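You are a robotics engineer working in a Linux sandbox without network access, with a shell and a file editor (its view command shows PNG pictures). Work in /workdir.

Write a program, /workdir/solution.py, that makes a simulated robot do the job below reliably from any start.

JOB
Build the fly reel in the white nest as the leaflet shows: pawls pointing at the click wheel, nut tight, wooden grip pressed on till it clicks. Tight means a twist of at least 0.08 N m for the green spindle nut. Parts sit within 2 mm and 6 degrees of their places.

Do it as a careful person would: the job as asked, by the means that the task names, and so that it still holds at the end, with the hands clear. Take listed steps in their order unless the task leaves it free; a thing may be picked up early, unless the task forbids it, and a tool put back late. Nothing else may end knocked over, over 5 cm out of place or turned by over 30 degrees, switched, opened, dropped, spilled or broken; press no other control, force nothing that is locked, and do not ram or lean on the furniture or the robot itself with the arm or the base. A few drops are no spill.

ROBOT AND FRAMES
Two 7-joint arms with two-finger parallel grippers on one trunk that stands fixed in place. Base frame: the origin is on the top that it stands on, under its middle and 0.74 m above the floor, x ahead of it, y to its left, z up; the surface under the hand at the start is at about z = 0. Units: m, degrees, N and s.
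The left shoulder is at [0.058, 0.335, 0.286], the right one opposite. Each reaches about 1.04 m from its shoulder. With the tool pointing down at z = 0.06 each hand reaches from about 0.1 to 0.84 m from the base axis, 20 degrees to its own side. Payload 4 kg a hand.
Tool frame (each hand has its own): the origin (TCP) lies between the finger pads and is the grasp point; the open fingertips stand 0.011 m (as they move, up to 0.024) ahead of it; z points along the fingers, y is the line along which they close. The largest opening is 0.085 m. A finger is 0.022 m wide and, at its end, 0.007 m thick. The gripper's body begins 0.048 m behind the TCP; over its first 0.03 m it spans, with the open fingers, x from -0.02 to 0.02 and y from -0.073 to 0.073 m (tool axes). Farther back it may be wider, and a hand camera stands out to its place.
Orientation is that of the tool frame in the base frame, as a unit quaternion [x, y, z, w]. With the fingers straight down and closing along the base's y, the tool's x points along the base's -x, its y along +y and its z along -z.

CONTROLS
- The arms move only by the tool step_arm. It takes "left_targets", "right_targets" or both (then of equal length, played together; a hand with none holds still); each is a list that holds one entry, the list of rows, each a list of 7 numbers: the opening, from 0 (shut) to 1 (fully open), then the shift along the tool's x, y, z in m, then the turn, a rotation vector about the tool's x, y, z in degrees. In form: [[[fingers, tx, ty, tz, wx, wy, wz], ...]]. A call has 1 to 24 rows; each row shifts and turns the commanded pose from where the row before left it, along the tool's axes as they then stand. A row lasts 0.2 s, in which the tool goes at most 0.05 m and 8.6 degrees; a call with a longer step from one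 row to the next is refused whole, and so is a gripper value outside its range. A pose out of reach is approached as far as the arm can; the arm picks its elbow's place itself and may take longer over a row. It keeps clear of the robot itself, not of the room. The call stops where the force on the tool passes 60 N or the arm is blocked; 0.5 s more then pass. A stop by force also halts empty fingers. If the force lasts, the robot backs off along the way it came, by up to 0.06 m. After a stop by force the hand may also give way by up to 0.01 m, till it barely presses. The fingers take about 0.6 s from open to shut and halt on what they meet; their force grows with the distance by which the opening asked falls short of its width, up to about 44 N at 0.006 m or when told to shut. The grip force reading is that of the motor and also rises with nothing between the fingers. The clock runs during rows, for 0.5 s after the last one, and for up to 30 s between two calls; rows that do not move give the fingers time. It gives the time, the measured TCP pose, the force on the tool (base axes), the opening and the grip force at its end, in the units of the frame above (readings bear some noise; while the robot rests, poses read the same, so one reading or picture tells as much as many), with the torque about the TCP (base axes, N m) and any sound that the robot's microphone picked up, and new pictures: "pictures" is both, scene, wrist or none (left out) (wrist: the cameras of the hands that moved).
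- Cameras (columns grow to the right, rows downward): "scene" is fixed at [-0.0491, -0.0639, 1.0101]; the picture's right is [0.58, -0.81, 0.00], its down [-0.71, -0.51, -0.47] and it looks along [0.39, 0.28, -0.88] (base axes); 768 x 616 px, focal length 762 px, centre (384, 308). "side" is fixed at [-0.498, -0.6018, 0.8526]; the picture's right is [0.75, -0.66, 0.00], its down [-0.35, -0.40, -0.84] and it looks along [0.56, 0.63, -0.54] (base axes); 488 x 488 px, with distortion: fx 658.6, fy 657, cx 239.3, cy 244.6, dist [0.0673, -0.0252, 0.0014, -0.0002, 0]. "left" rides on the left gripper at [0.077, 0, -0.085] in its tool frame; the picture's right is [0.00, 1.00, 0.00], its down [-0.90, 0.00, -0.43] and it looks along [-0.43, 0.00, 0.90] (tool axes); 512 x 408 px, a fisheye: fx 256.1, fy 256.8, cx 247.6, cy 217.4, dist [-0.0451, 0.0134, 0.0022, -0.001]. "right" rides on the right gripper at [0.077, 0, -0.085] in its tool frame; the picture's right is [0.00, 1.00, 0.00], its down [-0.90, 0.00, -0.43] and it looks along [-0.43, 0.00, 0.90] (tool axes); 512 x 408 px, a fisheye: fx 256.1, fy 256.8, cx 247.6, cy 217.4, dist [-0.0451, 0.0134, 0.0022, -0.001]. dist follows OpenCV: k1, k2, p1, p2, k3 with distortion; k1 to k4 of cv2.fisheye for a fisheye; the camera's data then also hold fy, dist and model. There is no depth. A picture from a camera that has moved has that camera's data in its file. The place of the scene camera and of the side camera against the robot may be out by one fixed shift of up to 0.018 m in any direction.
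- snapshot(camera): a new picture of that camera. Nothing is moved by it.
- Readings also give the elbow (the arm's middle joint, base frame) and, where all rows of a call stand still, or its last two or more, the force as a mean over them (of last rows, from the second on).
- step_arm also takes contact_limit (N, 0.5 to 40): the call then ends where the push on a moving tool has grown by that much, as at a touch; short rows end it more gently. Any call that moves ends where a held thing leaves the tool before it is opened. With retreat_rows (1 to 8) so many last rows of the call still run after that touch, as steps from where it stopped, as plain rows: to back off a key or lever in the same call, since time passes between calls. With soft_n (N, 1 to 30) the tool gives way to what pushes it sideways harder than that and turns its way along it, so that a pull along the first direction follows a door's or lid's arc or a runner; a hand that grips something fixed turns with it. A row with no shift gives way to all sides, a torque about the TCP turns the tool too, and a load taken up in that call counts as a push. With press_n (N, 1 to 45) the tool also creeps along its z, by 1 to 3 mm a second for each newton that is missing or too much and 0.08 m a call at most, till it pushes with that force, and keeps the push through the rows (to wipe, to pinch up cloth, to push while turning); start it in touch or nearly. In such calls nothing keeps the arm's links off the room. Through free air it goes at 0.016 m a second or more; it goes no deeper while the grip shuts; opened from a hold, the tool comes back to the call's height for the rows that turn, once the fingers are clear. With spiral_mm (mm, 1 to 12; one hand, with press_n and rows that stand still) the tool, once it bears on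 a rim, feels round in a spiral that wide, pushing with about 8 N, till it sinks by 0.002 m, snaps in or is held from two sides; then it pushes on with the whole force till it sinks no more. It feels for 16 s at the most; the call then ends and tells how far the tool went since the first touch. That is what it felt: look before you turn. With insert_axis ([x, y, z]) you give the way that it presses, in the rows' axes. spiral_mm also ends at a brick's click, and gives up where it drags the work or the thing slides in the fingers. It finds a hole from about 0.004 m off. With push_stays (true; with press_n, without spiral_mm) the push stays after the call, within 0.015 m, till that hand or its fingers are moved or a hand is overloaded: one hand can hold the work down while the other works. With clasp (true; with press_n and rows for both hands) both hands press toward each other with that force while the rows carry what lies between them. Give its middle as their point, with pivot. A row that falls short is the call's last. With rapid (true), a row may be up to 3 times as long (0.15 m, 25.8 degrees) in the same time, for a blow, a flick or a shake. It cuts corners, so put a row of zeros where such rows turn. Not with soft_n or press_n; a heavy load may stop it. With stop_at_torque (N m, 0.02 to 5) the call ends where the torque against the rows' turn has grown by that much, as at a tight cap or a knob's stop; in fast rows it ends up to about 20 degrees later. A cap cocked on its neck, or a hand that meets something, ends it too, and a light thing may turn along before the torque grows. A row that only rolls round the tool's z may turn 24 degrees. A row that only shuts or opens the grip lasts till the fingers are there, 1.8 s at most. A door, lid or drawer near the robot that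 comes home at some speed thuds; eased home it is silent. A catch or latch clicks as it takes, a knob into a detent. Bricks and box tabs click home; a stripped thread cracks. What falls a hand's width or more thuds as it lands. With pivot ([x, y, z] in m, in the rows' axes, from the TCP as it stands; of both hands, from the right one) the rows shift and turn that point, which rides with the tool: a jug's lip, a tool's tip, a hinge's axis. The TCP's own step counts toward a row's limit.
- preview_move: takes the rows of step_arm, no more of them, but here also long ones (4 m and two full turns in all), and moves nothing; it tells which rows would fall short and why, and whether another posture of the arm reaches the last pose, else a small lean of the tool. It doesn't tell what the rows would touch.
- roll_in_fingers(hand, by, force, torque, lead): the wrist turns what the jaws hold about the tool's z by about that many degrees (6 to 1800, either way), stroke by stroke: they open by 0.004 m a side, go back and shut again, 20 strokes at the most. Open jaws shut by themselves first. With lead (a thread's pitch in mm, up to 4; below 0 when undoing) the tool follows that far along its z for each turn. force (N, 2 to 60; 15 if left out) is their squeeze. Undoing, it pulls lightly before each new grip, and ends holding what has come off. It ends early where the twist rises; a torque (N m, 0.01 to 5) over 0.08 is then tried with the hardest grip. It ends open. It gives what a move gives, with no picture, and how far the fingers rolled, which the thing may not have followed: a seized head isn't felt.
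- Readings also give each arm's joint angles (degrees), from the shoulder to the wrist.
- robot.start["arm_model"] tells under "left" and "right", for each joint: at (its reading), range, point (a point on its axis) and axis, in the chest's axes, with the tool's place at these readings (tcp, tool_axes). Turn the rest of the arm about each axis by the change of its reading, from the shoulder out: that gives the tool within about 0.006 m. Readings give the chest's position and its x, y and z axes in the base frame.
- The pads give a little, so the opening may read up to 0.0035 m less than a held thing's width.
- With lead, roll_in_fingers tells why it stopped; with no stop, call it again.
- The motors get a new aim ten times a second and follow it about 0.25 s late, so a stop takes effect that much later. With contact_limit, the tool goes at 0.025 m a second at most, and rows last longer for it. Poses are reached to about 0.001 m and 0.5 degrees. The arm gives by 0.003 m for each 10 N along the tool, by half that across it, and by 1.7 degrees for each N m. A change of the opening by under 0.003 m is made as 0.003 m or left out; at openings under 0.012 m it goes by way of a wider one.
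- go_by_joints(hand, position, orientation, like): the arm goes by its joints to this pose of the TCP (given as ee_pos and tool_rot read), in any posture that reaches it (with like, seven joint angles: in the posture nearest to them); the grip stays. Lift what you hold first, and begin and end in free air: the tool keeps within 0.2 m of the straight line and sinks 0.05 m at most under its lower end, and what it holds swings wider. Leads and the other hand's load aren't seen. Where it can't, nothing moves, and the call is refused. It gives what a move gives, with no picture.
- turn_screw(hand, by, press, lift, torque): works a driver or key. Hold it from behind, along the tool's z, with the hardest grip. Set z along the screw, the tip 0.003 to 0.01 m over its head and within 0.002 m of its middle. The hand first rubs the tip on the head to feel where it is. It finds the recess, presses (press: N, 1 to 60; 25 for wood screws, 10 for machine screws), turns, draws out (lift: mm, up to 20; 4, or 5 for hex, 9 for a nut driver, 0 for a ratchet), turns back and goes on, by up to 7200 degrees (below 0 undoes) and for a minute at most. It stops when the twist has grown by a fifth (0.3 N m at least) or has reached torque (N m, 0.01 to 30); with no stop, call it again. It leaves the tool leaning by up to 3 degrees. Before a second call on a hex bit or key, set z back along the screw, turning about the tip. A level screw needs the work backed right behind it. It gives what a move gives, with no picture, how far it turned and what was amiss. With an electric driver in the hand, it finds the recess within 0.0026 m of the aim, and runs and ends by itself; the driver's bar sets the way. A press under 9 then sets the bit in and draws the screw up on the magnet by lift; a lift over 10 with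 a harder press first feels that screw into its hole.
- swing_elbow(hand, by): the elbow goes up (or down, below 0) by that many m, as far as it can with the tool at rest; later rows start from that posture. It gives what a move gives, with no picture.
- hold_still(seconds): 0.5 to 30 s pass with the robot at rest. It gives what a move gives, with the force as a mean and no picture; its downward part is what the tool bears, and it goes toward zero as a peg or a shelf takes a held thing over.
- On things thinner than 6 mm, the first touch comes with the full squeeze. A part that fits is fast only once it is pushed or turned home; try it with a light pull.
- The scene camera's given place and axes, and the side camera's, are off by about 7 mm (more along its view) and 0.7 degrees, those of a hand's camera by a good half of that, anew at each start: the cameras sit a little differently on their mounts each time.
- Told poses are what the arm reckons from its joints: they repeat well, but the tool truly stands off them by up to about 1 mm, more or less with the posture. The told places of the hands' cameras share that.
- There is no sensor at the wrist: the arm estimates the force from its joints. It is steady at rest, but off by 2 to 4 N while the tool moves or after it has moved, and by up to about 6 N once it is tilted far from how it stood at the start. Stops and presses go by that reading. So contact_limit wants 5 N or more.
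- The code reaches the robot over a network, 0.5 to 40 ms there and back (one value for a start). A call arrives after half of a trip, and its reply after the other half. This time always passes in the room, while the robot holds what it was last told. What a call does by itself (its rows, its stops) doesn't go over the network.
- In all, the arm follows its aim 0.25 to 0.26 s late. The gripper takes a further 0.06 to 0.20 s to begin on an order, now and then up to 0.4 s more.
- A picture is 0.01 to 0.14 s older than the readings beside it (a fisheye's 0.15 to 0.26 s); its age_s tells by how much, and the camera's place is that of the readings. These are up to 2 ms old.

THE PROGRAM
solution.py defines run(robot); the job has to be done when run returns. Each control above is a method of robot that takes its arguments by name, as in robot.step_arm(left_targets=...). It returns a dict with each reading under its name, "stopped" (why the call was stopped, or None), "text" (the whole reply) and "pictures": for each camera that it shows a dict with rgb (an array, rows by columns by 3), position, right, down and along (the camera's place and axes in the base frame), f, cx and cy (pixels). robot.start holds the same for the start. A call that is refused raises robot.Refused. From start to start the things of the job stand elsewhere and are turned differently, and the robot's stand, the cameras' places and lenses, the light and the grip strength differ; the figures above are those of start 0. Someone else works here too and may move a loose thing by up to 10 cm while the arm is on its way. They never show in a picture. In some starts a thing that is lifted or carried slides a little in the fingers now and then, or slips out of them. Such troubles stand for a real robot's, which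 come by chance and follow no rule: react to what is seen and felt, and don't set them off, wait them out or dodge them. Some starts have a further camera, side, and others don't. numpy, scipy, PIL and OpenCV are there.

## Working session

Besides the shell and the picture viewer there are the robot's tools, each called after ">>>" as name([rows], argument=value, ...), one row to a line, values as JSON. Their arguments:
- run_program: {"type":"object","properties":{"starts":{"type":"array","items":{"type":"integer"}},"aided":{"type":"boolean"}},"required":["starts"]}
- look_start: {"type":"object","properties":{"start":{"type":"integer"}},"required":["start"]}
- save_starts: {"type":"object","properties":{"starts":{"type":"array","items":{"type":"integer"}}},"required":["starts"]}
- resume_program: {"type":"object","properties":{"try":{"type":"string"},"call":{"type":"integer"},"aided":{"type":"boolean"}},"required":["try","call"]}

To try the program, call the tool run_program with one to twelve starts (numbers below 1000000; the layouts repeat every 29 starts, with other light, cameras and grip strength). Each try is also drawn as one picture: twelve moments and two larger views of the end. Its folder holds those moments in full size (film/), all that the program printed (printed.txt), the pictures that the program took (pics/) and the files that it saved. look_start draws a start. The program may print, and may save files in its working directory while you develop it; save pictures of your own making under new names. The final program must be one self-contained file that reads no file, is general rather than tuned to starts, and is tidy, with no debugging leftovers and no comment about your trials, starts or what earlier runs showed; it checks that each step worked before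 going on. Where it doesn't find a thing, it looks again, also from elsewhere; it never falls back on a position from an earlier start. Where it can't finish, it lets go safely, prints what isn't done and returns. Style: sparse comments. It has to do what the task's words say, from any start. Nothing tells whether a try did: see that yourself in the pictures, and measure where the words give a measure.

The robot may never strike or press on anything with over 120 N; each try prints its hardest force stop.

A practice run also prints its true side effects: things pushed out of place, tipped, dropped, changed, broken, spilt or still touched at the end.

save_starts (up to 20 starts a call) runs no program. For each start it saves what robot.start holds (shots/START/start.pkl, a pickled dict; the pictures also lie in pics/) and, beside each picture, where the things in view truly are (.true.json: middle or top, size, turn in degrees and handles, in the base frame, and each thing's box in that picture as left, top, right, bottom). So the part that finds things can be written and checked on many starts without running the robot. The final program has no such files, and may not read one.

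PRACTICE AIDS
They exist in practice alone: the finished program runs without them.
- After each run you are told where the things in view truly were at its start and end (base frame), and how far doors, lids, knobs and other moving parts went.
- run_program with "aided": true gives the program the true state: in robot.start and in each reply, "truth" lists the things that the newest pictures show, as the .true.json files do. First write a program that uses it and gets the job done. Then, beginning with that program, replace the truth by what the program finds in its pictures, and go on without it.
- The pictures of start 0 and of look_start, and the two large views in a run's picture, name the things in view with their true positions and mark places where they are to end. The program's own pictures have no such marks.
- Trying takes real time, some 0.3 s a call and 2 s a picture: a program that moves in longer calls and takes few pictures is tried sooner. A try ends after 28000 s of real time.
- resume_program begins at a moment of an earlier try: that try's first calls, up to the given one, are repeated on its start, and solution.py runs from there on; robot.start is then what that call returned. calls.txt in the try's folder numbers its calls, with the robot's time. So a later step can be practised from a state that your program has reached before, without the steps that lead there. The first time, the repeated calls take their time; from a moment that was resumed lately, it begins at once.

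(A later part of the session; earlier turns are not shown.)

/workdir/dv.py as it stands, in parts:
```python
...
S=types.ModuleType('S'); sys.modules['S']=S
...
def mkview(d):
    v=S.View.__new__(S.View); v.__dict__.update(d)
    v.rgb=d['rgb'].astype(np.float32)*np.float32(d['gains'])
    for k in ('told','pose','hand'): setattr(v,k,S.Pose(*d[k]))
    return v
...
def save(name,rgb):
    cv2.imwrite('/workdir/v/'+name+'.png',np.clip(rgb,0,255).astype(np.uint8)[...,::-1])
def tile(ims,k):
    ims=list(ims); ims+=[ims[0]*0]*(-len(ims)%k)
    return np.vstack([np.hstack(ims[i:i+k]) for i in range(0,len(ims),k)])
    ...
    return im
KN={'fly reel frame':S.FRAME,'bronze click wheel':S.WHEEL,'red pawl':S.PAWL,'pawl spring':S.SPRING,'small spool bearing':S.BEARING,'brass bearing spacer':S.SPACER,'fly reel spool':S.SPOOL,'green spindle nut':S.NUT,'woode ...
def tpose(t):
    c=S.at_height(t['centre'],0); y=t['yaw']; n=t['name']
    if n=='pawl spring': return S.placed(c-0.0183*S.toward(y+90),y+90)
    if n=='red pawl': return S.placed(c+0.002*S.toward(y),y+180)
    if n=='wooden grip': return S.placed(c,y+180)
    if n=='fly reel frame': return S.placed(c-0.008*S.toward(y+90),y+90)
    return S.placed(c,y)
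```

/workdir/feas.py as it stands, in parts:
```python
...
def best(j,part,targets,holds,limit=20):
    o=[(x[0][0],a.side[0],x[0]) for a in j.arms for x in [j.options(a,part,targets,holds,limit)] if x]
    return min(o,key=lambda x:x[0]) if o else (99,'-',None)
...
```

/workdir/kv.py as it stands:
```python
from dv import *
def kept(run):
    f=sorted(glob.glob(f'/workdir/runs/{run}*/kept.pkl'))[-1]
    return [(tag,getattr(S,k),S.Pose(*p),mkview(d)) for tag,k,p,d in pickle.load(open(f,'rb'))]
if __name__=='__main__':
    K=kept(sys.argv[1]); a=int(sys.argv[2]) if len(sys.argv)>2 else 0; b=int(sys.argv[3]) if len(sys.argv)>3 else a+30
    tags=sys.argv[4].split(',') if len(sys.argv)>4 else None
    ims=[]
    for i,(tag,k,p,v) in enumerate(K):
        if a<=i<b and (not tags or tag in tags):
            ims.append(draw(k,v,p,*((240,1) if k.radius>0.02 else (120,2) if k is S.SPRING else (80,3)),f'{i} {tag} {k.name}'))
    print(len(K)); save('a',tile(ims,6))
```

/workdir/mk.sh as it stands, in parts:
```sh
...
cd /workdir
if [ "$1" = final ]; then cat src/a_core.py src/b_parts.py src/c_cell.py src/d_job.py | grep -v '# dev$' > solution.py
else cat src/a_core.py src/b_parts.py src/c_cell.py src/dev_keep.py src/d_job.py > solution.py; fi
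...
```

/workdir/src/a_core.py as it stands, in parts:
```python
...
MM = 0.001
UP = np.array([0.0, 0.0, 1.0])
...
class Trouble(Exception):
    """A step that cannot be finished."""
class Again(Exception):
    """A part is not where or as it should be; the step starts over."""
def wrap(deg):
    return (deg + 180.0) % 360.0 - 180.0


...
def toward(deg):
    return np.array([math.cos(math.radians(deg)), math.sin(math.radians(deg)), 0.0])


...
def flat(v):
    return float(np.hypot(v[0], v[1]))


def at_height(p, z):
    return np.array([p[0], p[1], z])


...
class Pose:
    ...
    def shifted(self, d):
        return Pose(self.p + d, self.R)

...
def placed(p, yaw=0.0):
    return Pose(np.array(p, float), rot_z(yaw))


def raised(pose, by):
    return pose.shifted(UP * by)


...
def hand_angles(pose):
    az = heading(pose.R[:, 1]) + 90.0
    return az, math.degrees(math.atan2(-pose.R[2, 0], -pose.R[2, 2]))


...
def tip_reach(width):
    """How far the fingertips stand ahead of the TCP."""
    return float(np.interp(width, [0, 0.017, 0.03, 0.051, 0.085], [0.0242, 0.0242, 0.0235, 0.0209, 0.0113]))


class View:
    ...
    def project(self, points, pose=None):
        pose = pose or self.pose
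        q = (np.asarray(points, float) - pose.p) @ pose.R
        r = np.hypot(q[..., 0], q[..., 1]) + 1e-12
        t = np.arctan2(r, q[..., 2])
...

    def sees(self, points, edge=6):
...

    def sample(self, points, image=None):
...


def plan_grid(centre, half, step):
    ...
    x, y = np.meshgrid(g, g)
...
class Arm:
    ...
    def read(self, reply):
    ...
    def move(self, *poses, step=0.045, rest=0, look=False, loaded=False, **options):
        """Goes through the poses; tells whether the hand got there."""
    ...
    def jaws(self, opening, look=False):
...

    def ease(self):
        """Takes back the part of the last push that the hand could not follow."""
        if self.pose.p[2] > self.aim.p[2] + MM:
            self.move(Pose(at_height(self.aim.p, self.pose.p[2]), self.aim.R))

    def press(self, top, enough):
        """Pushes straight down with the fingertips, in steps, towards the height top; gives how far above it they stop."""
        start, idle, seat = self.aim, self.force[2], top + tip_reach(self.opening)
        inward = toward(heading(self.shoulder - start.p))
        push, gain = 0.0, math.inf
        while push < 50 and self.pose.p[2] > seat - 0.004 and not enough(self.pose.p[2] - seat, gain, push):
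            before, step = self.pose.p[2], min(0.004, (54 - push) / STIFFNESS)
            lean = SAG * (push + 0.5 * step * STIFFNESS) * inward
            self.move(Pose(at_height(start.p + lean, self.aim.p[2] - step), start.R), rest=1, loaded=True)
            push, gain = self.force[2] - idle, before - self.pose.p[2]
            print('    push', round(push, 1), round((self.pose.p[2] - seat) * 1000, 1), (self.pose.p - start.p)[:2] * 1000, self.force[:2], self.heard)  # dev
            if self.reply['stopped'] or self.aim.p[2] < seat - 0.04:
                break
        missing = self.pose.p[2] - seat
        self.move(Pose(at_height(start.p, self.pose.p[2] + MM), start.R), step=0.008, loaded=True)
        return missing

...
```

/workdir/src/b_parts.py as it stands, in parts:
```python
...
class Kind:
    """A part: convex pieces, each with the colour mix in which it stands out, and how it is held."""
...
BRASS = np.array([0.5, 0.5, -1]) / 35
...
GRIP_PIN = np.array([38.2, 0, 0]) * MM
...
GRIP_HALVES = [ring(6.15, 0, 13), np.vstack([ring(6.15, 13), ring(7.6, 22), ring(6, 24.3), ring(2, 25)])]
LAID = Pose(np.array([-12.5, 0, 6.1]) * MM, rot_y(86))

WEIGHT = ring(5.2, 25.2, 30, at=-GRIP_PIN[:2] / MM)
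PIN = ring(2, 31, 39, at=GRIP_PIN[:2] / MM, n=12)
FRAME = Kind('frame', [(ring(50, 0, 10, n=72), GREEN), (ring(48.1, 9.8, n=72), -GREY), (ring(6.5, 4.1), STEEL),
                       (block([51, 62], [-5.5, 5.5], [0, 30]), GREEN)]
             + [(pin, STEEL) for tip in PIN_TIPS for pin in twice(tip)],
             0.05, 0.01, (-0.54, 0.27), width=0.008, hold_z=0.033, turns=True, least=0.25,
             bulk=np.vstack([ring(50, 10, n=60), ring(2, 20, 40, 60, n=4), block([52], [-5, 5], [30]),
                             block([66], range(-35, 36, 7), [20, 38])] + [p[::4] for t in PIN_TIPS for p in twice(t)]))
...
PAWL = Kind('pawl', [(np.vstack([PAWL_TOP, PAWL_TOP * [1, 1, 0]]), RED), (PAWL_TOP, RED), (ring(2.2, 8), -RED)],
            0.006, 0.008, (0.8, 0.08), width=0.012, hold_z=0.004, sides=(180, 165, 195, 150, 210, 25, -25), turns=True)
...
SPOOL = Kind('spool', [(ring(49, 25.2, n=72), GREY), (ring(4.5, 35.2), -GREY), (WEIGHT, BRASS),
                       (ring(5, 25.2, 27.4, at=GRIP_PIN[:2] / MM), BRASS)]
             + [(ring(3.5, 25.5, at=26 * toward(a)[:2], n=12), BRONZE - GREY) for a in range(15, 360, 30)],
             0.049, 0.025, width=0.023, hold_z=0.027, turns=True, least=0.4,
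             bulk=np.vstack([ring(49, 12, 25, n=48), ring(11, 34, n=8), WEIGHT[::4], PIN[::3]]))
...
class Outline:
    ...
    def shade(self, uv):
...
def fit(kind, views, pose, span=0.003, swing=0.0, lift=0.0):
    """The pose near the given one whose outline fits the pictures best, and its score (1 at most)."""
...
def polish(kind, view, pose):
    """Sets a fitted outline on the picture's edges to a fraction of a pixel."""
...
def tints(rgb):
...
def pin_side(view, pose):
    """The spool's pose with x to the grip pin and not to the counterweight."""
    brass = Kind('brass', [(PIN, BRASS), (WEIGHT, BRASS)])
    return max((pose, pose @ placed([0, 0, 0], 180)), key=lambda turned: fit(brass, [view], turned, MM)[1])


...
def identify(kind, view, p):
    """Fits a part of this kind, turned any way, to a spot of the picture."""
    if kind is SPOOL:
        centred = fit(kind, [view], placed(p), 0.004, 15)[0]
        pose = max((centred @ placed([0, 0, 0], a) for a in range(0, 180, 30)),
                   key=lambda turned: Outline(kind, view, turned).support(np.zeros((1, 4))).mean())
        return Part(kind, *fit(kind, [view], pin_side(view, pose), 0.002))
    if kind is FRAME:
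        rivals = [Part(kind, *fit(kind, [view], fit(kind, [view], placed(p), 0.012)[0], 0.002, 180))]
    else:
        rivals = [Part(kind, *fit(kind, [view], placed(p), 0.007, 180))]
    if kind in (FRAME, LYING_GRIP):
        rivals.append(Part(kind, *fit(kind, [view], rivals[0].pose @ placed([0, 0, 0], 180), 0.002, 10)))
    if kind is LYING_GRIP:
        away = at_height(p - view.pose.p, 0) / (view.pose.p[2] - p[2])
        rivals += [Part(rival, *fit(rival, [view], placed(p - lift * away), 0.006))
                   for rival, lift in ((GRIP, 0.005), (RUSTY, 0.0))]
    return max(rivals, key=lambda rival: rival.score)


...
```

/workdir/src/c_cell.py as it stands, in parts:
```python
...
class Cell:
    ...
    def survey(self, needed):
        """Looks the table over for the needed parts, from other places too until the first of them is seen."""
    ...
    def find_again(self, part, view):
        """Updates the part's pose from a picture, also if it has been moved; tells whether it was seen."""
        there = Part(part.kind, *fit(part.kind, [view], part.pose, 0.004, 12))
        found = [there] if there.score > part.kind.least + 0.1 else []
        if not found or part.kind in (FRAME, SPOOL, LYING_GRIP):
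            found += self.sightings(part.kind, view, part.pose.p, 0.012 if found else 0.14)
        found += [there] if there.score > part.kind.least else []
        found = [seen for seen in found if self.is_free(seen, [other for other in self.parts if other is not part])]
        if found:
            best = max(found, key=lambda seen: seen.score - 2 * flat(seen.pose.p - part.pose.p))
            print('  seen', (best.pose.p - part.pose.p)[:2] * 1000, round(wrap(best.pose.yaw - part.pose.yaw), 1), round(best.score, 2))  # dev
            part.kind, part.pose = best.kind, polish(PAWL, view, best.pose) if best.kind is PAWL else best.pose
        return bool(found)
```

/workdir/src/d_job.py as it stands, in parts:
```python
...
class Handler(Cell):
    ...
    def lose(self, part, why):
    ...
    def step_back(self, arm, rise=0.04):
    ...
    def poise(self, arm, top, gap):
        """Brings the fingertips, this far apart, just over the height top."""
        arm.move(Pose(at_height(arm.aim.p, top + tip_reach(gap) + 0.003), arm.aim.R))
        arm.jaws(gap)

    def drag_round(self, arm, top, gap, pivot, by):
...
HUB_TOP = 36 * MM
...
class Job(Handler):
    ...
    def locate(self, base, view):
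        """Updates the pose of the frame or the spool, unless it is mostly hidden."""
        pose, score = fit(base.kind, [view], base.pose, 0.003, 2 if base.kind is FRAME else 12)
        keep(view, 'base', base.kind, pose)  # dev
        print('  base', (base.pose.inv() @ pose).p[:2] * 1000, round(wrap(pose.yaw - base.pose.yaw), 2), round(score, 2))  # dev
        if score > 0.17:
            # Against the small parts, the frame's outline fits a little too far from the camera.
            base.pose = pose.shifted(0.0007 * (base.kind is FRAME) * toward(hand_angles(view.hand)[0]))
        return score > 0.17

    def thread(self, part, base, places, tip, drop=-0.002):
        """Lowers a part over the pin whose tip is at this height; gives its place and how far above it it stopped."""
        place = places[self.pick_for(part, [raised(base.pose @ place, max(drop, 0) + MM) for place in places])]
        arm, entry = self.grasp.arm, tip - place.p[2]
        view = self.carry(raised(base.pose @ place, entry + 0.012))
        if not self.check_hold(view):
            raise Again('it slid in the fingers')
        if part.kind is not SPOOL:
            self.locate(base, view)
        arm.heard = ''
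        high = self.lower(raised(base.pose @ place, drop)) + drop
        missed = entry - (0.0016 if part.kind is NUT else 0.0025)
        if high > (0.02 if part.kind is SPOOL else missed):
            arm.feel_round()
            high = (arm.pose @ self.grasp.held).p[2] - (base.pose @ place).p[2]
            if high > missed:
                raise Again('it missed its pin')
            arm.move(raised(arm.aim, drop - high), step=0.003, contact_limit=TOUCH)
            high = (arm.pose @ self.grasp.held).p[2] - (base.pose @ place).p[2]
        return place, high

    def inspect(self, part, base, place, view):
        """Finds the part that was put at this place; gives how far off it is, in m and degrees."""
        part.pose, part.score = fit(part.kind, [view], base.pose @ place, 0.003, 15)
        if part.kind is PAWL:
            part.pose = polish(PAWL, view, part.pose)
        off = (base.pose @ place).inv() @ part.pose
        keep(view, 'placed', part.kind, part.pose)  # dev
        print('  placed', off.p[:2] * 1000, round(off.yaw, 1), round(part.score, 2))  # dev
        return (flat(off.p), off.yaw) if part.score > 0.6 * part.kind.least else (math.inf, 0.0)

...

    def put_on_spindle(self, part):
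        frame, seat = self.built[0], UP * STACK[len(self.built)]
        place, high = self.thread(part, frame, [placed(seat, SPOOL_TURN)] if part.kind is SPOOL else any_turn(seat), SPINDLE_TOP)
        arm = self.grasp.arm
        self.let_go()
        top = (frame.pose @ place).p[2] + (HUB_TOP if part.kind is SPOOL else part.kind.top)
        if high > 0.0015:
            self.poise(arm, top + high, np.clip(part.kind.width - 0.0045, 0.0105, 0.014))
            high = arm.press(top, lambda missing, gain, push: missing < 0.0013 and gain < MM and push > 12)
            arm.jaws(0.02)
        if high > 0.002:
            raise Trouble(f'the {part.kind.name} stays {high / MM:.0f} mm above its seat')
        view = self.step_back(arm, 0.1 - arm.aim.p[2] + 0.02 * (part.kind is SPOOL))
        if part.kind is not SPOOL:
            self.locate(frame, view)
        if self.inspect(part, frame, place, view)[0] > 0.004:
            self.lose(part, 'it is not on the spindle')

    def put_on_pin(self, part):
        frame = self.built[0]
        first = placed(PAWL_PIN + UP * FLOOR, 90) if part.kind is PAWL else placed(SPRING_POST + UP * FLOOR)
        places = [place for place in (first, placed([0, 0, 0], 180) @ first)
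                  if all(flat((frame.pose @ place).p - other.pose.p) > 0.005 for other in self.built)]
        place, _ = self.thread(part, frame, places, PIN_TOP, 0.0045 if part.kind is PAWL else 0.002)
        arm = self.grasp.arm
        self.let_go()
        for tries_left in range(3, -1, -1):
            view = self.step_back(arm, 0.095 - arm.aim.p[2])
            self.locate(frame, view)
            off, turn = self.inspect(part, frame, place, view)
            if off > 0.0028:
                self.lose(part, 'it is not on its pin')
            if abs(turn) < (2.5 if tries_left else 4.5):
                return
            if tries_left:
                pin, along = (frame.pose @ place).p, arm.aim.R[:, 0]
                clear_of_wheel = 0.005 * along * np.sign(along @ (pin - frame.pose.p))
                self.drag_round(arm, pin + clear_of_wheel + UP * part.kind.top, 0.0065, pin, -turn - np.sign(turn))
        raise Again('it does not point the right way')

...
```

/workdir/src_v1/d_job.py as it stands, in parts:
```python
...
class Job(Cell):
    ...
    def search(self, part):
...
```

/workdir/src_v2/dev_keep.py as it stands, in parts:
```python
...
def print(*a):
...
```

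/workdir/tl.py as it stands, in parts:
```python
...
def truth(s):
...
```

```bash
cd /workdir; cat > z.py <<'EOF'
from kv import *
import re
data=[]
for run,i,tag,p,d in pickle.load(open('spool_views.pkl','rb')):
    if run[:3] in ('016','022','023','030'): continue
    pose=S.Pose(*p)
    if 'start42' in run: pose=pose@S.placed([0,0,0],180)
    data.append((run[:3]+tag,mkview(d),pose))
for f in sorted(glob.glob('runs/*/survey.pkl')):
    s=int(re.search(r'start(\d+)',f).group(1))
    d=pickle.load(open(f,'rb'))
    t=[t for t in truth(s%29) if t['name']=='fly reel spool'][0]
    for v in map(mkview,d['views']):
        p=tpose(t)
        if v.sees(p@S.SPOOL.bulk).all():
            p,sc=S.fit(S.SPOOL,[v],p,0.005,8)
            if sc>0.4: data.append((f's{s}',v,p))
print(len(data))
pickle.dump([(n,{**v.__dict__,'gains':np.ones(3),**{k:(getattr(v,k).p,getattr(v,k).R) for k in ('told','pose','hand')},'rgb':np.clip(v.rgb,0,255).astype(np.uint8)},(p.p,p.R)) for n,v,p in data],open('spool_set.pkl','wb'))
ims=[]
for n,v,p in data:
    two=[]
    for s in (1,-1):
        c=v.project(p@[s*0.0382,0,0.031]); sz=int(0.026*256/np.linalg.norm(v.pose.p-p.p-[0,0,.03]))
        two.append(cv2.resize(cv2.getRectSubPix(v.rgb,(sz,sz),tuple(map(float,c))),(80,80),interpolation=cv2.INTER_CUBIC))
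    im=np.clip(np.hstack(two),0,255).astype(np.uint8); cv2.putText(im,n,(2,10),0,0.35,(0,0,255),1); ims.append(im)
save('a',tile(ims,8))
EOF
python3 z.py
```

```text
88
```

View /workdir/v/a.png

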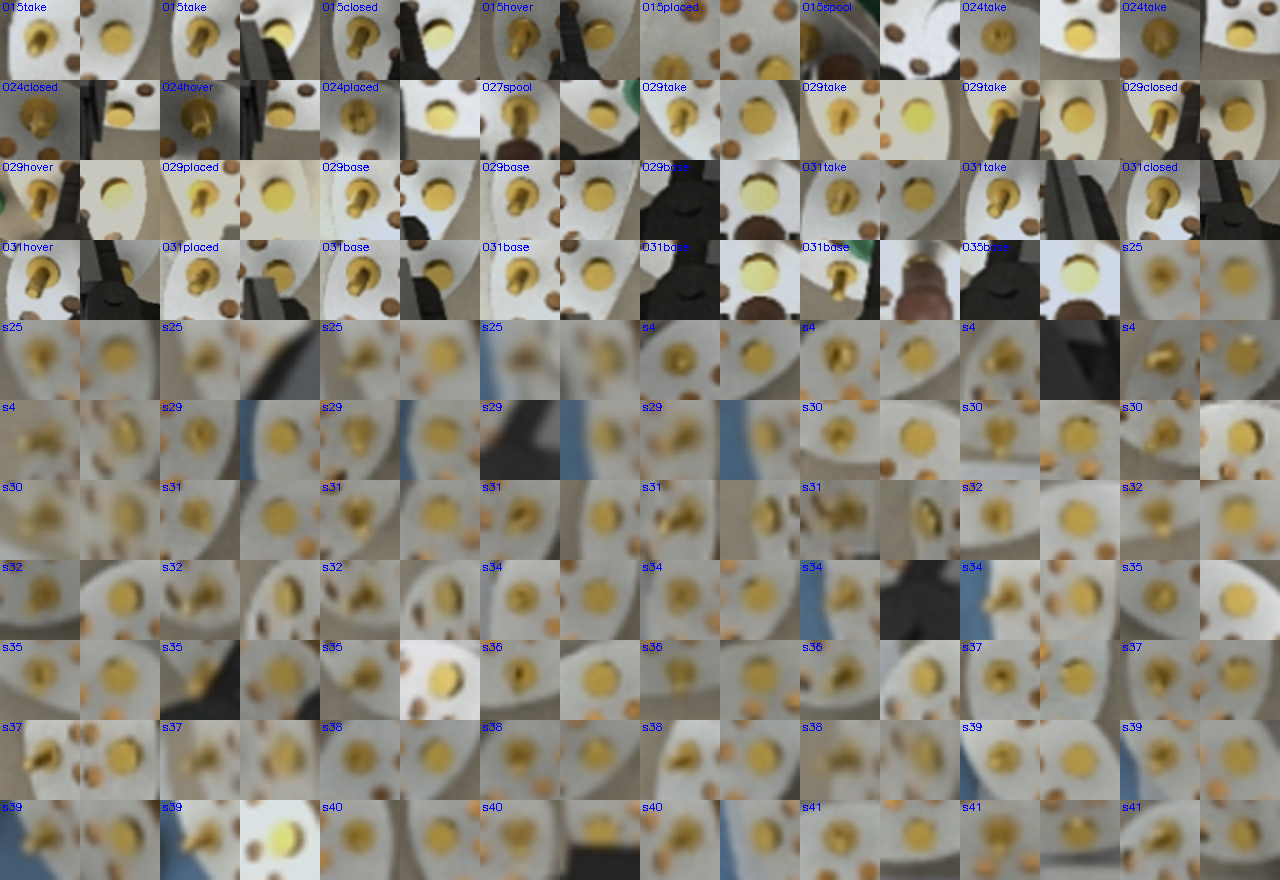

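```bash
cd /workdir; cat > z.py <<'EOF'
from kv import *
data=[(n,mkview(d),S.Pose(*p)) for n,d,p in pickle.load(open('spool_set.pkl','rb'))]
g=S.plan_grid(0,0.0033,0.0006).reshape(-1,3); g=g[np.linalg.norm(g,axis=1)<0.0034]
def cue(v,p,s):
    out=[]
    shifts=S.plan_grid(0,0.0008,0.0008).reshape(-1,3)
    rgb=v.sample(p@(g+[s*0.0382,0,0.030]+shifts[:,None]))
    lum=np.log(rgb[...,:2].mean(-1)+8)
    t=S.tints(rgb)
    brass=(t[...,1]>0.25).mean(1)
    k=lum.std(1).argmin()
    return lum.std(1)[k],brass[k]
for n,v,p in data:
    a,b=cue(v,p,1),cue(v,p,-1)
    print(n,round(np.linalg.norm(v.pose.p-p.p),2),np.round(a,3),np.round(b,3),'' if a[0]>1.5*b[0] else '<<<')
EOF
python3 z.py
```

```text
015take 0.23 [0.252 1.   ] [0.011 1.   ] 
015take 0.18 [0.244 0.98 ] [0.317 1.   ] <<<
015closed 0.16 [0.24 1.  ] [0.006 0.921] 
015hover 0.16 [0.113 0.98 ] [0.031 1.   ] 
015placed 0.24 [0.011 0.   ] [0.023 0.   ] <<<
015spool 0.21 [0.086 0.   ] [0.005 0.   ] 
024take 0.23 [0.084 1.   ] [0.006 1.   ] 
024take 0.18 [0.063 1.   ] [0.015 1.   ] 
024closed 0.16 [0.112 1.   ] [0.013 1.   ] 
024hover 0.16 [0.164 1.   ] [0.02 1.  ] 
024placed 0.21 [0.145 0.99 ] [0.009 1.   ] 
027spool 0.21 [0.211 0.96 ] [0.016 1.   ] 
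029take 0.22 [0.175 0.98 ] [0.013 1.   ] 
029take 0.22 [0.156 1.   ] [0.002 1.   ] 
029take 0.17 [0.389 0.98 ] [0.011 1.   ] 
029closed 0.15 [0.233 1.   ] [0.029 1.   ] 
029hover 0.15 [0.259 0.97 ] [0.002 0.574] 
029placed 0.2 [0.211 1.   ] [0.004 1.   ] 
029base 0.18 [0.259 0.97 ] [0.017 1.   ] 
029base 0.2 [0.226 0.99 ] [0.015 1.   ] 
029base 0.2 [0.03 0.  ] [0.006 0.96 ] 
031take 0.22 [0.153 0.99 ] [0.008 1.   ] 
031take 0.17 [0.241 0.95 ] [0.078 0.   ] 
031closed 0.15 [0.234 0.96 ] [0.315 0.208] <<<
031hover 0.15 [0.262 0.97 ] [0.281 0.188] <<<
031placed 0.19 [0.214 1.   ] [0.066 1.   ] 
031base 0.18 [0.288 0.96 ] [0.016 1.   ] 
031base 0.2 [0.246 1.   ] [0.009 1.   ] 
031base 0.2 [0.034 0.   ] [0.007 1.   ] 
031base 0.22 [0.284 1.   ] [0.074 0.   ] 
035base 0.2 [0.028 0.   ] [0.002 0.574] 
s25 0.32 [0.085 1.   ] [0.007 1.   ] 
s25 0.36 [0.089 1.   ] [0.009 1.   ] 
s25 0.4 [0.099 0.96 ] [0.232 0.168] <<<
s25 0.38 [0.094 0.911] [0.007 1.   ] 
s25 0.53 [0.08  0.673] [0.011 0.931] 
s4 0.32 [0.107 1.   ] [0.006 1.   ] 
s4 0.36 [0.182 1.   ] [0.008 1.   ] 
s4 0.4 [0.095 1.   ] [0.111 0.   ] <<<
s4 0.35 [0.199 1.   ] [0.008 1.   ] 
s4 0.51 [0.074 0.96 ] [0.018 0.98 ] 
s29 0.32 [0.062 1.   ] [0.009 1.   ] 
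s29 0.39 [0.051 1.   ] [0.007 1.   ] 
s29 0.42 [0.028 0.   ] [0.013 0.861] 
s29 0.41 [0.086 0.97 ] [0.013 1.   ] 
s30 0.31 [0.093 1.   ] [0.01 1.  ] 
s30 0.38 [0.04 1.  ] [0.006 1.   ] 
s30 0.36 [0.057 1.   ] [0.012 1.   ] 
s30 0.53 [0.063 0.98 ] [0.011 1.   ] 
s31 0.33 [0.054 0.98 ] [0.009 1.   ] 
s31 0.39 [0.076 1.   ] [0.007 1.   ] 
s31 0.35 [0.115 1.   ] [0.009 0.99 ] 
s31 0.46 [0.13 1.  ] [0.022 1.   ] 
s31 0.51 [0.068 0.931] [0.012 1.   ] 
s32 0.31 [0.082 1.   ] [0.009 1.   ] 
s32 0.37 [0.041 1.   ] [0.006 1.   ] 
s32 0.35 [0.034 1.   ] [0.01 1.  ] 
s32 0.47 [0.109 0.96 ] [0.008 1.   ] 
s32 0.49 [0.128 0.97 ] [0.008 1.   ] 
s34 0.32 [0.063 1.   ] [0.009 1.   ] 
s34 0.37 [0.045 1.   ] [0.006 1.   ] 
s34 0.43 [0.068 0.861] [0.015 0.   ] 
s34 0.39 [0.11  0.881] [0.007 1.   ] 
s35 0.3 [0.061 0.99 ] [0.011 1.   ] 
s35 0.35 [0.09 1.  ] [0.011 1.   ] 
s35 0.4 [0.099 0.861] [0.005 1.   ] 
s35 0.35 [0.09 1.  ] [0.011 1.   ] 
s36 0.32 [0.142 0.99 ] [0.01 1.  ] 
s36 0.39 [0.033 0.97 ] [0.01 1.  ] 
s36 0.4 [0.149 1.   ] [0.011 1.   ] 
s37 0.31 [0.144 1.   ] [0.006 1.   ] 
s37 0.37 [0.092 1.   ] [0.016 1.   ] 
s37 0.36 [0.214 1.   ] [0.014 1.   ] 
s37 0.53 [0.096 0.901] [0.013 1.   ] 
s38 0.31 [0.047 1.   ] [0.011 1.   ] 
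s38 0.37 [0.054 1.   ] [0.008 1.   ] 
s38 0.34 [0.127 0.931] [0.007 1.   ] 
s38 0.51 [0.079 0.921] [0.011 1.   ] 
s39 0.31 [0.064 1.   ] [0.007 1.   ] 
s39 0.35 [0.079 1.   ] [0.006 1.   ] 
s39 0.43 [0.107 0.881] [0.006 1.   ] 
s39 0.39 [0.111 1.   ] [0.005 1.   ] 
s40 0.33 [0.048 1.   ] [0.008 1.   ] 
s40 0.4 [0.021 1.   ] [0.084 1.   ] <<<
s40 0.39 [0.071 1.   ] [0.013 0.99 ] 
s41 0.31 [0.076 1.   ] [0.01 1.  ] 
s41 0.38 [0.04 1.  ] [0.008 1.   ] 
s41 0.37 [0.156 1.   ] [0.015 1.   ] 
```

```bash
cd /workdir; python3 - <<'EOF'
import glob,re
from collections import defaultdict
D=defaultdict(list)
for f in sorted(glob.glob('runs/*/log.txt')):
    kind=None
    for l in open(f):
        m=re.match(r'== state \d+ (.*) call',l)
        if m: kind=m.group(1)
        m=re.match(r'\s+placed \[\s*(\S+)\s+(\S+)\s*\] (\S+) (\S+)',l)
        if m: D[kind].append((round((float(m[1])**2+float(m[2])**2)**.5,1),float(m[4])))
for k,v in D.items():
    if k not in('pawl','spring'): print(k,v)
EOF
grep -h -B3 -A12 "snap" runs/02[4-8]*/printed.txt | cut -c1-200 | head -60
```

```text
frame [(0.3, 0.46), (0.9, 0.54), (0.1, 0.54), (0.6, 0.54), (1.1, 0.44), (0.3, 0.55), (0.1, 0.46), (0.9, 0.54), (0.4, 0.45), (1.1, 0.44), (0.4, 0.46)]
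click wheel [(0.3, 0.56), (0.4, 0.54), (0.1, 0.55), (0.2, 0.6), (0.3, 0.5), (0.1, 0.55), (0.2, 0.52), (0.9, 0.61), (1.0, 0.55), (0.4, 0.62), (0.5, 0.51)]
bearing [(3.1, 0.11), (5.5, 0.35), (4.3, 0.16), (0.4, 0.56), (1.1, 0.78), (0.8, 0.6), (1.0, 0.6), (0.5, 0.54), (0.7, 0.5), (0.3, 0.52)]
spacer [(0.6, 0.36), (0.1, 0.37), (0.3, 0.37), (0.6, 0.36), (0.3, 0.27)]
spool [(0.2, 0.77), (0.2, 0.86)]
nut [(1.0, 0.57), (1.8, 0.66)]
grip [(2.2, 0.63)]
  lag [-0.04 -0.56 -0.01]
  lowered [-0.24 -0.56  0.99] False [0.4 1.4 0.8] None
2 [-0.04 -0.26  0.69] [-49.3   0.1] [0.  0.8 3.9] {'time_s': 646.8}
4 [ 0.16 -0.46 -0.61] [-49.3   0.1] [-0.7 -0.8  6.3] {'time_s': 647.9, 'heard': 'snap'}
6 [ 0.26 -0.56 -0.71] [-49.3   0.1] [-1.5 -1.7 10.1] {'time_s': 649.1}
8 [ 0.36 -0.46 -0.81] [-49.3   0.1] [-1.3 -3.5 14.1] {'time_s': 650.2}
10 [ 0.46 -0.36 -0.91] [-49.3   0.1] [-1.9 -4.7 18.2] {'time_s': 651.3}
12 [ 0.86 -0.26 -0.91] [-49.3  -0. ] [-2.6 -5.6 21.9] {'time_s': 652.5}
14 [ 0.76 -0.36 -2.21] [-49.3   0. ] [-2.1 -4.8 23.9] {'time_s': 653.6}
16 [ 0.66  0.04 -3.71] [-49.3   0. ] [-2.5 -4.6 23.8] {'time_s': 654.7}
18 [ 0.86  0.14 -5.61] [-49.3   0.1] [-3.1 -3.6 23.6] {'time_s': 655.9}
20 [ 0.86  0.44 -8.31] [-49.3   0.1] [-3.1 -3.8 23.9] {'time_s': 657.0}
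22 [ 0.76  0.64 -9.81] [-49.3   0.1] [-2.9 -4.3 24. ] {'time_s': 658.1}
24 [  0.96   0.74 -13.51] [-49.3   0.1] [-2.4 -3.1 20.1] {'time_s': 659.3}
26 [  0.76   1.04 -14.41] [-49.3   0.1] [-2.7 -4.5 22.6] {'time_s': 660.4}
28 [  0.86   1.04 -14.51] [-49.3   0.1] [-3.1 -5.3 25.5] {'time_s': 661.6}
```

```bash
cd /workdir; cp -r src src_v3; python3 - <<'EOF'
def sub(f,a,b):
    s=open(f).read(); assert s.count(a)==1,(f,a,s.count(a)); open(f,'w').write(s.replace(a,b))
A,B,C,D=('src/a_core.py','src/b_parts.py','src/c_cell.py','src/d_job.py')
sub(A,'''    def ease(self):''','''    def spread(self, gap):
        """Sets the fingertips for pushing. Asked a little wider, the jaws stay put and do not readjust as a load splays them."""
        self.jaws(gap)
        self.opening = self.width + 0.0014 if gap else 0.0

    def ease(self):''')
sub(A,"self.force[:2], self.heard)  # dev","self.force[:2], round(self.width * 1000, 1), self.heard)  # dev")
sub(B,'''    """The spool's pose with x to the grip pin and not to the counterweight."""
    brass = Kind('brass', [(PIN, BRASS), (WEIGHT, BRASS)])
    return max((pose, pose @ placed([0, 0, 0], 180)), key=lambda turned: fit(brass, [view], turned, MM)[1])
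''','''    """The spool's pose, turned half round if x points to the counterweight, whose top is of one even shade."""
    face = plan_grid(0, 3.3 * MM, 0.6 * MM).reshape(-1, 3)
    faces = face[np.linalg.norm(face, axis=1) < 3.4 * MM] + plan_grid(UP * 0.03, 0.8 * MM, 0.8 * MM).reshape(-1, 1, 3)
    unevenness = []
    for side in (GRIP_PIN, -GRIP_PIN):
        rgb = view.sample(pose @ (faces + side))
        brass = (tints(rgb)[..., 1] > 0.25).mean(1) > 0.5
        unevenness.append(np.log(rgb[..., :2].mean(2) + 8).std(1)[brass].min(initial=0.03))
    return pose @ HALF_TURN if unevenness[0] < unevenness[1] else pose
''')
sub(B,"LAID = Pose(","HALF_TURN = placed([0, 0, 0], 180)\nLAID = Pose(")
sub(B,"rivals[0].pose @ placed([0, 0, 0], 180)","rivals[0].pose @ HALF_TURN")
sub(D,"(first, placed([0, 0, 0], 180) @ first)","(first, HALF_TURN @ first)")
sub(C,'''            part.kind, part.pose = best.kind, polish(PAWL, view, best.pose) if best.kind is PAWL else best.pose
''','''            if best.kind is SPOOL:
                flipped = abs(wrap(best.pose.yaw - part.pose.yaw)) > 90
                best.pose = pin_side(view, best.pose @ HALF_TURN if flipped else best.pose)
            part.kind, part.pose = best.kind, polish(PAWL, view, best.pose) if best.kind is PAWL else best.pose
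''')
sub(D,'''        if score > 0.17:
            # Against the small parts, the frame's outline fits a little too far from the camera.
            base.pose = pose.shifted(0.0007 * (base.kind is FRAME) * toward(hand_angles(view.hand)[0]))
        return score > 0.17
''','''        if score > 0.17:
            # Against the small parts, the frame's outline fits a little too far from the camera.
            base.pose = pose.shifted(0.0007 * toward(hand_angles(view.hand)[0])) if base.kind is FRAME else pin_side(view, pose)
''')
sub(D,'''        if part.kind is not SPOOL:
            self.locate(base, view)
        arm.heard = \'\'
''','''        if part.kind is not SPOOL:
            before = base.pose @ place.p
            self.locate(base, view)
            if flat(base.pose @ place.p - before) > 0.012:
                raise Again('its pin is elsewhere')
        arm.heard = \'\'
''')
sub(D,'''        arm.move(Pose(at_height(arm.aim.p, top + tip_reach(gap) + 0.003), arm.aim.R))
        arm.jaws(gap)
''','''        arm.move(Pose(at_height(arm.aim.p, top + tip_reach(gap) + 0.003), arm.aim.R))
        arm.spread(gap)
''')
sub(D,'''        arm.jaws(gap)
        arm.move(raised(touch, 0.02)''','''        arm.spread(gap)
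        arm.move(raised(touch, 0.02)''')
sub(D,'''        top = (frame.pose @ place).p[2] + (HUB_TOP if part.kind is SPOOL else part.kind.top)
        if high > 0.0015:
            self.poise(arm, top + high, np.clip(part.kind.width - 0.0045, 0.0105, 0.014))
            high = arm.press(top, lambda missing, gain, push: missing < 0.0013 and gain < MM and push > 12)
            arm.jaws(0.02)
        if high > 0.002:
            raise Trouble(f'the {part.kind.name} stays {high / MM:.0f} mm above its seat')
        view = self.step_back(arm, 0.1 - arm.aim.p[2] + 0.02 * (part.kind is SPOOL))
        if part.kind is not SPOOL:
            self.locate(frame, view)
        if self.inspect(part, frame, place, view)[0] > 0.004:
            self.lose(part, 'it is not on the spindle')
''','''        if high > 0.0015:
            high = self.press_home(arm, part, frame.pose @ place, high)
        view = self.step_back(arm, 0.1 - arm.aim.p[2] + 0.02 * (part.kind is SPOOL))
        if part.kind is not SPOOL:
            self.locate(frame, view)
        if self.inspect(part, frame, place, view)[0] > 0.004 or high < -0.003:
            self.lose(part, 'it is not on the spindle')
''')
sub(D,'''    def put_on_spindle(self, part):''','''    def press_home(self, arm, part, seat, high):
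        """Pushes a part down the spindle with a fingertip on either side; gives how far above its seat it ends."""
        top = seat.p[2] + (HUB_TOP if part.kind is SPOOL else part.kind.top)
        for _ in range(4):
            self.poise(arm, top + high, np.clip(part.kind.width - 0.005, 0.0105, 0.014))
            missing = arm.press(top, lambda missing, gain, push: missing < 0.0013 and gain < MM and push > 12)
            arm.jaws(part.kind.width + 0.008, look=True)
            if missing < 0.002:
                return missing
            pose, score = fit(part.kind, [arm.view()], raised(seat, missing), 0.003)
            across = arm.aim.R[:, 1]
            print('  stuck', (pose.p - arm.aim.p) @ arm.aim.R * 1000, score)  # dev
            arm.move(raised(arm.aim, 0.003))
            if score > 0.5 * part.kind.least:
                arm.move(arm.aim.shifted(across * (across @ (pose.p - arm.aim.p))))
        raise Trouble(f'the {part.kind.name} stays {missing / MM:.0f} mm above its seat')

    def put_on_spindle(self, part):''')
sub(D,"if part.score > 0.6 * part.kind.least else","if part.score > 0.5 * part.kind.least else")
EOF
./mk.sh; cat > z.py <<'EOF'
from kv import *
data=[(n,mkview(d),S.Pose(*p)) for n,d,p in pickle.load(open('spool_set.pkl','rb'))]
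for n,v,p in data:
    a=abs(S.wrap(S.pin_side(v,p).yaw-p.yaw))<1; b=abs(S.wrap(S.pin_side(v,p@S.HALF_TURN).yaw-p.yaw))<1
    if not(a and b): print(n,'kept right',a,'corrected',b)
EOF
python3 z.py
```

```text
1456 solution.py
015take kept right True corrected False
015hover kept right True corrected False
015placed kept right True corrected False
015spool kept right True corrected False
031take kept right True corrected False
031closed kept right True corrected False
031hover kept right True corrected False
031placed kept right True corrected False
031base kept right True corrected False
s25 kept right True corrected False
s4 kept right True corrected False
s34 kept right True corrected False
s40 kept right False corrected False
```

>>> run_program(starts=[42,43,44,55], aided=true)

```text
start 42: the program ran to its end; ended at 802 s after 301 calls; force stops 0; side effects: none; picture: runs/036_start42/film.png
truly, at the start (base frame, m): fly reel frame middle [0.349, 0.294, 0.031], turned -21.0 degrees; bronze click wheel middle [0.149, 0.047, 0.004], turned 8.0 degrees; red pawl middle [0.081, 0.047, 0.004], turned -45.0 degrees; pawl spring middle [0.251, -0.156, 0.004], turned 53.0 degrees; small spool bearing middle [0.126, 0.142, 0.004], turned -66.0 degrees; red pawl middle [0.222, -0.103, 0.004], turned -153.0 degrees; pawl spring middle [0.205, -0.004, 0.004], turned 167.0 degrees; small spool bearing middle [0.44, 0.169, 0.004], turned -78.0 degrees; brass bearing spacer middle [0.041, 0.216, 0.007], turned 31.0 degrees; fly reel spool middle [0.33, -0.047, 0.02], turned 162.0 degrees; green spindle nut middle [0.224, 0.231, 0.007], turned 139.0 degrees; wooden grip middle [0.169, 0.218, 0.007], turned -67.0 degrees; fly reel leaflet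 middle [0.572, 0.108, 0.133], turned -88.0 degrees; knurled rotor nut middle [0.348, -0.243, 0.007], turned -88.0 degrees; care kit leaflet middle [0.497, 0.666, 0.133], turned -88.0 degrees; winged drag nut middle [0.399, -0.292, 0.01], turned -88.0 degrees
truly, at the end (base frame, m): fly reel frame middle [0.307, 0.101, 0.037], turned -88.0 degrees; bronze click wheel middle [0.299, 0.101, 0.015], turned 39.0 degrees; red pawl middle [0.299, 0.122, 0.014], turned 93.0 degrees; pawl spring middle [0.302, 0.132, 0.014], turned 93.0 degrees; small spool bearing middle [0.299, 0.101, 0.045], turned -93.0 degrees; red pawl middle [0.3, 0.08, 0.014], turned -89.0 degrees; pawl spring middle [0.296, 0.07, 0.014], turned -87.0 degrees; small spool bearing middle [0.299, 0.101, 0.023], turned -91.0 degrees; fly reel spool middle [0.299, 0.101, 0.041], turned -88.0 degrees; green spindle nut middle [0.299, 0.101, 0.066], turned 126.0 degrees; wooden grip middle [0.3, 0.062, 0.061], turned -31.0 degrees; care kit leaflet middle [0.497, 0.666, 0.133], turned -88.0 degrees; care kit case middle [0.239, 0.614, 0.012], turned -88.0 degrees; scrap tray middle [0.222, -0.55, 0.011], turned -88.0 degrees
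The pawl once more: it had to be moved first.
The grip once more: it had to be moved first.
The fly reel is built.

start 43: the program ran to its end; ended at 956 s after 362 calls; force stops 0; side effects: none; picture: runs/036_start43/film.png
truly, at the start (base frame, m): fly reel frame middle [0.197, 0.36, 0.031], turned -71.0 degrees; bronze click wheel middle [0.137, 0.138, 0.004], turned -96.0 degrees; red pawl middle [0.155, -0.016, 0.004], turned -54.0 degrees; pawl spring middle [0.514, -0.071, 0.004], turned 2.0 degrees; small spool bearing middle [0.402, 0.398, 0.004], turned -15.0 degrees; red pawl middle [0.205, 0.007, 0.004], turned -159.0 degrees; pawl spring middle [0.243, -0.152, 0.004], turned -64.0 degrees; small spool bearing middle [0.37, 0.312, 0.004], turned 128.0 degrees; brass bearing spacer middle [0.467, 0.189, 0.007], turned 117.0 degrees; fly reel spool middle [0.34, -0.003, 0.02], turned -36.0 degrees; green spindle nut middle [0.317, 0.305, 0.007], turned -84.0 degrees; wooden grip middle [0.266, 0.169, 0.007], turned 90.0 degrees; knurled rotor nut middle [0.409, -0.167, 0.007], turned -85.0 degrees; winged drag nut middle [0.463, -0.213, 0.01], turned -85.0 degrees; fly reel leaflet middle [0.614, 0.195, 0.133], turned -85.0 degrees; rusty bearing middle [0.339, -0.173, 0.006], turned -85.0 degrees
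truly, at the end (base frame, m): fly reel frame middle [0.349, 0.175, 0.037], turned -86.0 degrees; bronze click wheel middle [0.341, 0.174, 0.015], turned -106.0 degrees; red pawl middle [0.343, 0.153, 0.014], turned -85.0 degrees; pawl spring middle [0.34, 0.143, 0.014], turned -85.0 degrees; small spool bearing middle [0.341, 0.175, 0.045], turned -56.0 degrees; red pawl middle [0.34, 0.195, 0.014], turned 95.0 degrees; pawl spring middle [0.342, 0.206, 0.014], turned 94.0 degrees; small spool bearing middle [0.341, 0.175, 0.023], turned 118.0 degrees; brass bearing spacer middle [0.341, 0.175, 0.034], turned 118.0 degrees; fly reel spool middle [0.341, 0.174, 0.041], turned -86.0 degrees; green spindle nut middle [0.341, 0.174, 0.066], turned -155.0 degrees; wooden grip middle [0.344, 0.136, 0.061], turned -14.0 degrees; pink swab carton middle [0.067, 0.711, 0.031], turned -85.0 degrees; care kit case middle [0.255, 0.683, 0.012], turned -85.0 degrees; care kit leaflet middle [0.509, 0.749, 0.133], turned -85.0 degrees; white oiler middle [0.072, 0.643, 0.04], turned -85.0 degrees
The frame once more: it slid in the fingers.
The pawl once more: it slid in the fingers.
The spring once more: it lay elsewhere.
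The spring once more: it was not where it had been seen.
The nut once more: it slid in the fingers.
The grip once more: it had to be moved first.
The fly reel is built.

start 44: the program ran to its end; ended at 828 s after 333 calls; force stops 0; side effects: none; picture: runs/036_start44/film.png
truly, at the start (base frame, m): fly reel frame middle [0.38, 0.36, 0.031], turned 7.0 degrees; bronze click wheel middle [0.237, 0.056, 0.004], turned -106.0 degrees; red pawl middle [0.064, 0.057, 0.004], turned 4.0 degrees; pawl spring middle [0.269, 0.333, 0.004], turned -125.0 degrees; small spool bearing middle [0.191, 0.251, 0.004], turned -86.0 degrees; red pawl middle [0.211, 0.005, 0.004], turned 135.0 degrees; pawl spring middle [0.169, -0.066, 0.004], turned 172.0 degrees; small spool bearing middle [0.24, 0.242, 0.004], turned 180.0 degrees; brass bearing spacer middle [0.292, 0.404, 0.007], turned -15.0 degrees; fly reel spool middle [0.405, -0.019, 0.02], turned -38.0 degrees; green spindle nut middle [0.14, 0.258, 0.007], turned -118.0 degrees; wooden grip middle [0.18, 0.087, 0.007], turned -59.0 degrees; fly reel leaflet middle [0.602, 0.168, 0.133], turned -87.0 degrees; care kit leaflet middle [0.516, 0.725, 0.133], turned -87.0 degrees; knurled rotor nut middle [0.384, -0.187, 0.007], turned -87.0 degrees; rusty bearing middle [0.314, -0.19, 0.006], turned -87.0 degrees
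truly, at the end (base frame, m): fly reel frame middle [0.336, 0.157, 0.037], turned -87.0 degrees; bronze click wheel middle [0.328, 0.157, 0.015], turned -73.0 degrees; red pawl middle [0.329, 0.135, 0.014], turned -86.0 degrees; pawl spring middle [0.326, 0.126, 0.014], turned -87.0 degrees; small spool bearing middle [0.328, 0.157, 0.045], turned -97.0 degrees; red pawl middle [0.327, 0.177, 0.014], turned 94.0 degrees; pawl spring middle [0.33, 0.187, 0.014], turned 93.0 degrees; small spool bearing middle [0.328, 0.156, 0.023], turned 168.0 degrees; brass bearing spacer middle [0.328, 0.157, 0.034], turned -75.0 degrees; fly reel spool middle [0.328, 0.156, 0.041], turned -87.0 degrees; green spindle nut middle [0.328, 0.156, 0.066], turned -129.0 degrees; wooden grip middle [0.33, 0.118, 0.061], turned -42.0 degrees; orange wax stick middle [0.136, 0.86, 0.028], turned -87.0 degrees; gear brush middle [0.067, 0.836, 0.045], turned -87.0 degrees; green cleaner flask middle [0.064, 0.892, 0.04], turned -87.0 degrees; yellow grease jar middle [0.07, 0.778, 0.021], turned -87.0 degrees
The pawl once more: it lay elsewhere.
The nut once more: it had to be moved first.
The grip once more: it had to be moved first.
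The fly reel is built.

start 55: the program ran to its end; ended at 706 s after 283 calls; force stops 0; side effects: none; picture: runs/036_start55/film.png
truly, at the start (base frame, m): fly reel frame middle [0.404, 0.31, 0.031], turned 5.0 degrees; bronze click wheel middle [0.322, -0.056, 0.004], turned 122.0 degrees; red pawl middle [0.259, -0.127, 0.004], turned -153.0 degrees; pawl spring middle [0.181, 0.194, 0.004], turned -172.0 degrees; small spool bearing middle [0.283, 0.287, 0.004], turned 10.0 degrees; red pawl middle [0.313, -0.187, 0.004], turned -126.0 degrees; pawl spring middle [0.273, -0.075, 0.004], turned 174.0 degrees; small spool bearing middle [0.244, -0.007, 0.004], turned 119.0 degrees; brass bearing spacer middle [0.419, -0.034, 0.007], turned 131.0 degrees; fly reel spool middle [0.443, -0.123, 0.02], turned -83.0 degrees; green spindle nut middle [0.236, 0.15, 0.007], turned -44.0 degrees; wooden grip middle [0.264, 0.088, 0.007], turned -67.0 degrees; fly reel leaflet middle [0.614, 0.119, 0.133], turned -85.0 degrees; knurled rotor nut middle [0.409, -0.244, 0.007], turned -85.0 degrees; rusty bearing middle [0.339, -0.249, 0.006], turned -85.0 degrees; winged drag nut middle [0.462, -0.29, 0.01], turned -85.0 degrees
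truly, at the end (base frame, m): fly reel frame middle [0.35, 0.098, 0.037], turned -85.0 degrees; bronze click wheel middle [0.342, 0.098, 0.015], turned 141.0 degrees; red pawl middle [0.344, 0.076, 0.014], turned -86.0 degrees; pawl spring middle [0.343, 0.129, 0.014], turned 95.0 degrees; small spool bearing middle [0.342, 0.098, 0.045], turned 0.0 degrees; red pawl middle [0.34, 0.119, 0.014], turned 93.0 degrees; pawl spring middle [0.341, 0.066, 0.014], turned -86.0 degrees; small spool bearing middle [0.342, 0.098, 0.023], turned 109.0 degrees; brass bearing spacer middle [0.342, 0.098, 0.034], turned 150.0 degrees; fly reel spool middle [0.342, 0.098, 0.041], turned -87.0 degrees; green spindle nut middle [0.342, 0.098, 0.066], turned -55.0 degrees; wooden grip middle [0.344, 0.059, 0.062], turned -73.0 degrees; green cleaner flask middle [0.052, 0.824, 0.04], turned -85.0 degrees; pink swab carton middle [0.068, 0.635, 0.031], turned -85.0 degrees; care kit leaflet middle [0.51, 0.672, 0.133], turned -85.0 degrees; care kit case middle [0.255, 0.607, 0.012], turned -85.0 degrees
The grip once more: it had to be moved first.
The fly reel is built.
```

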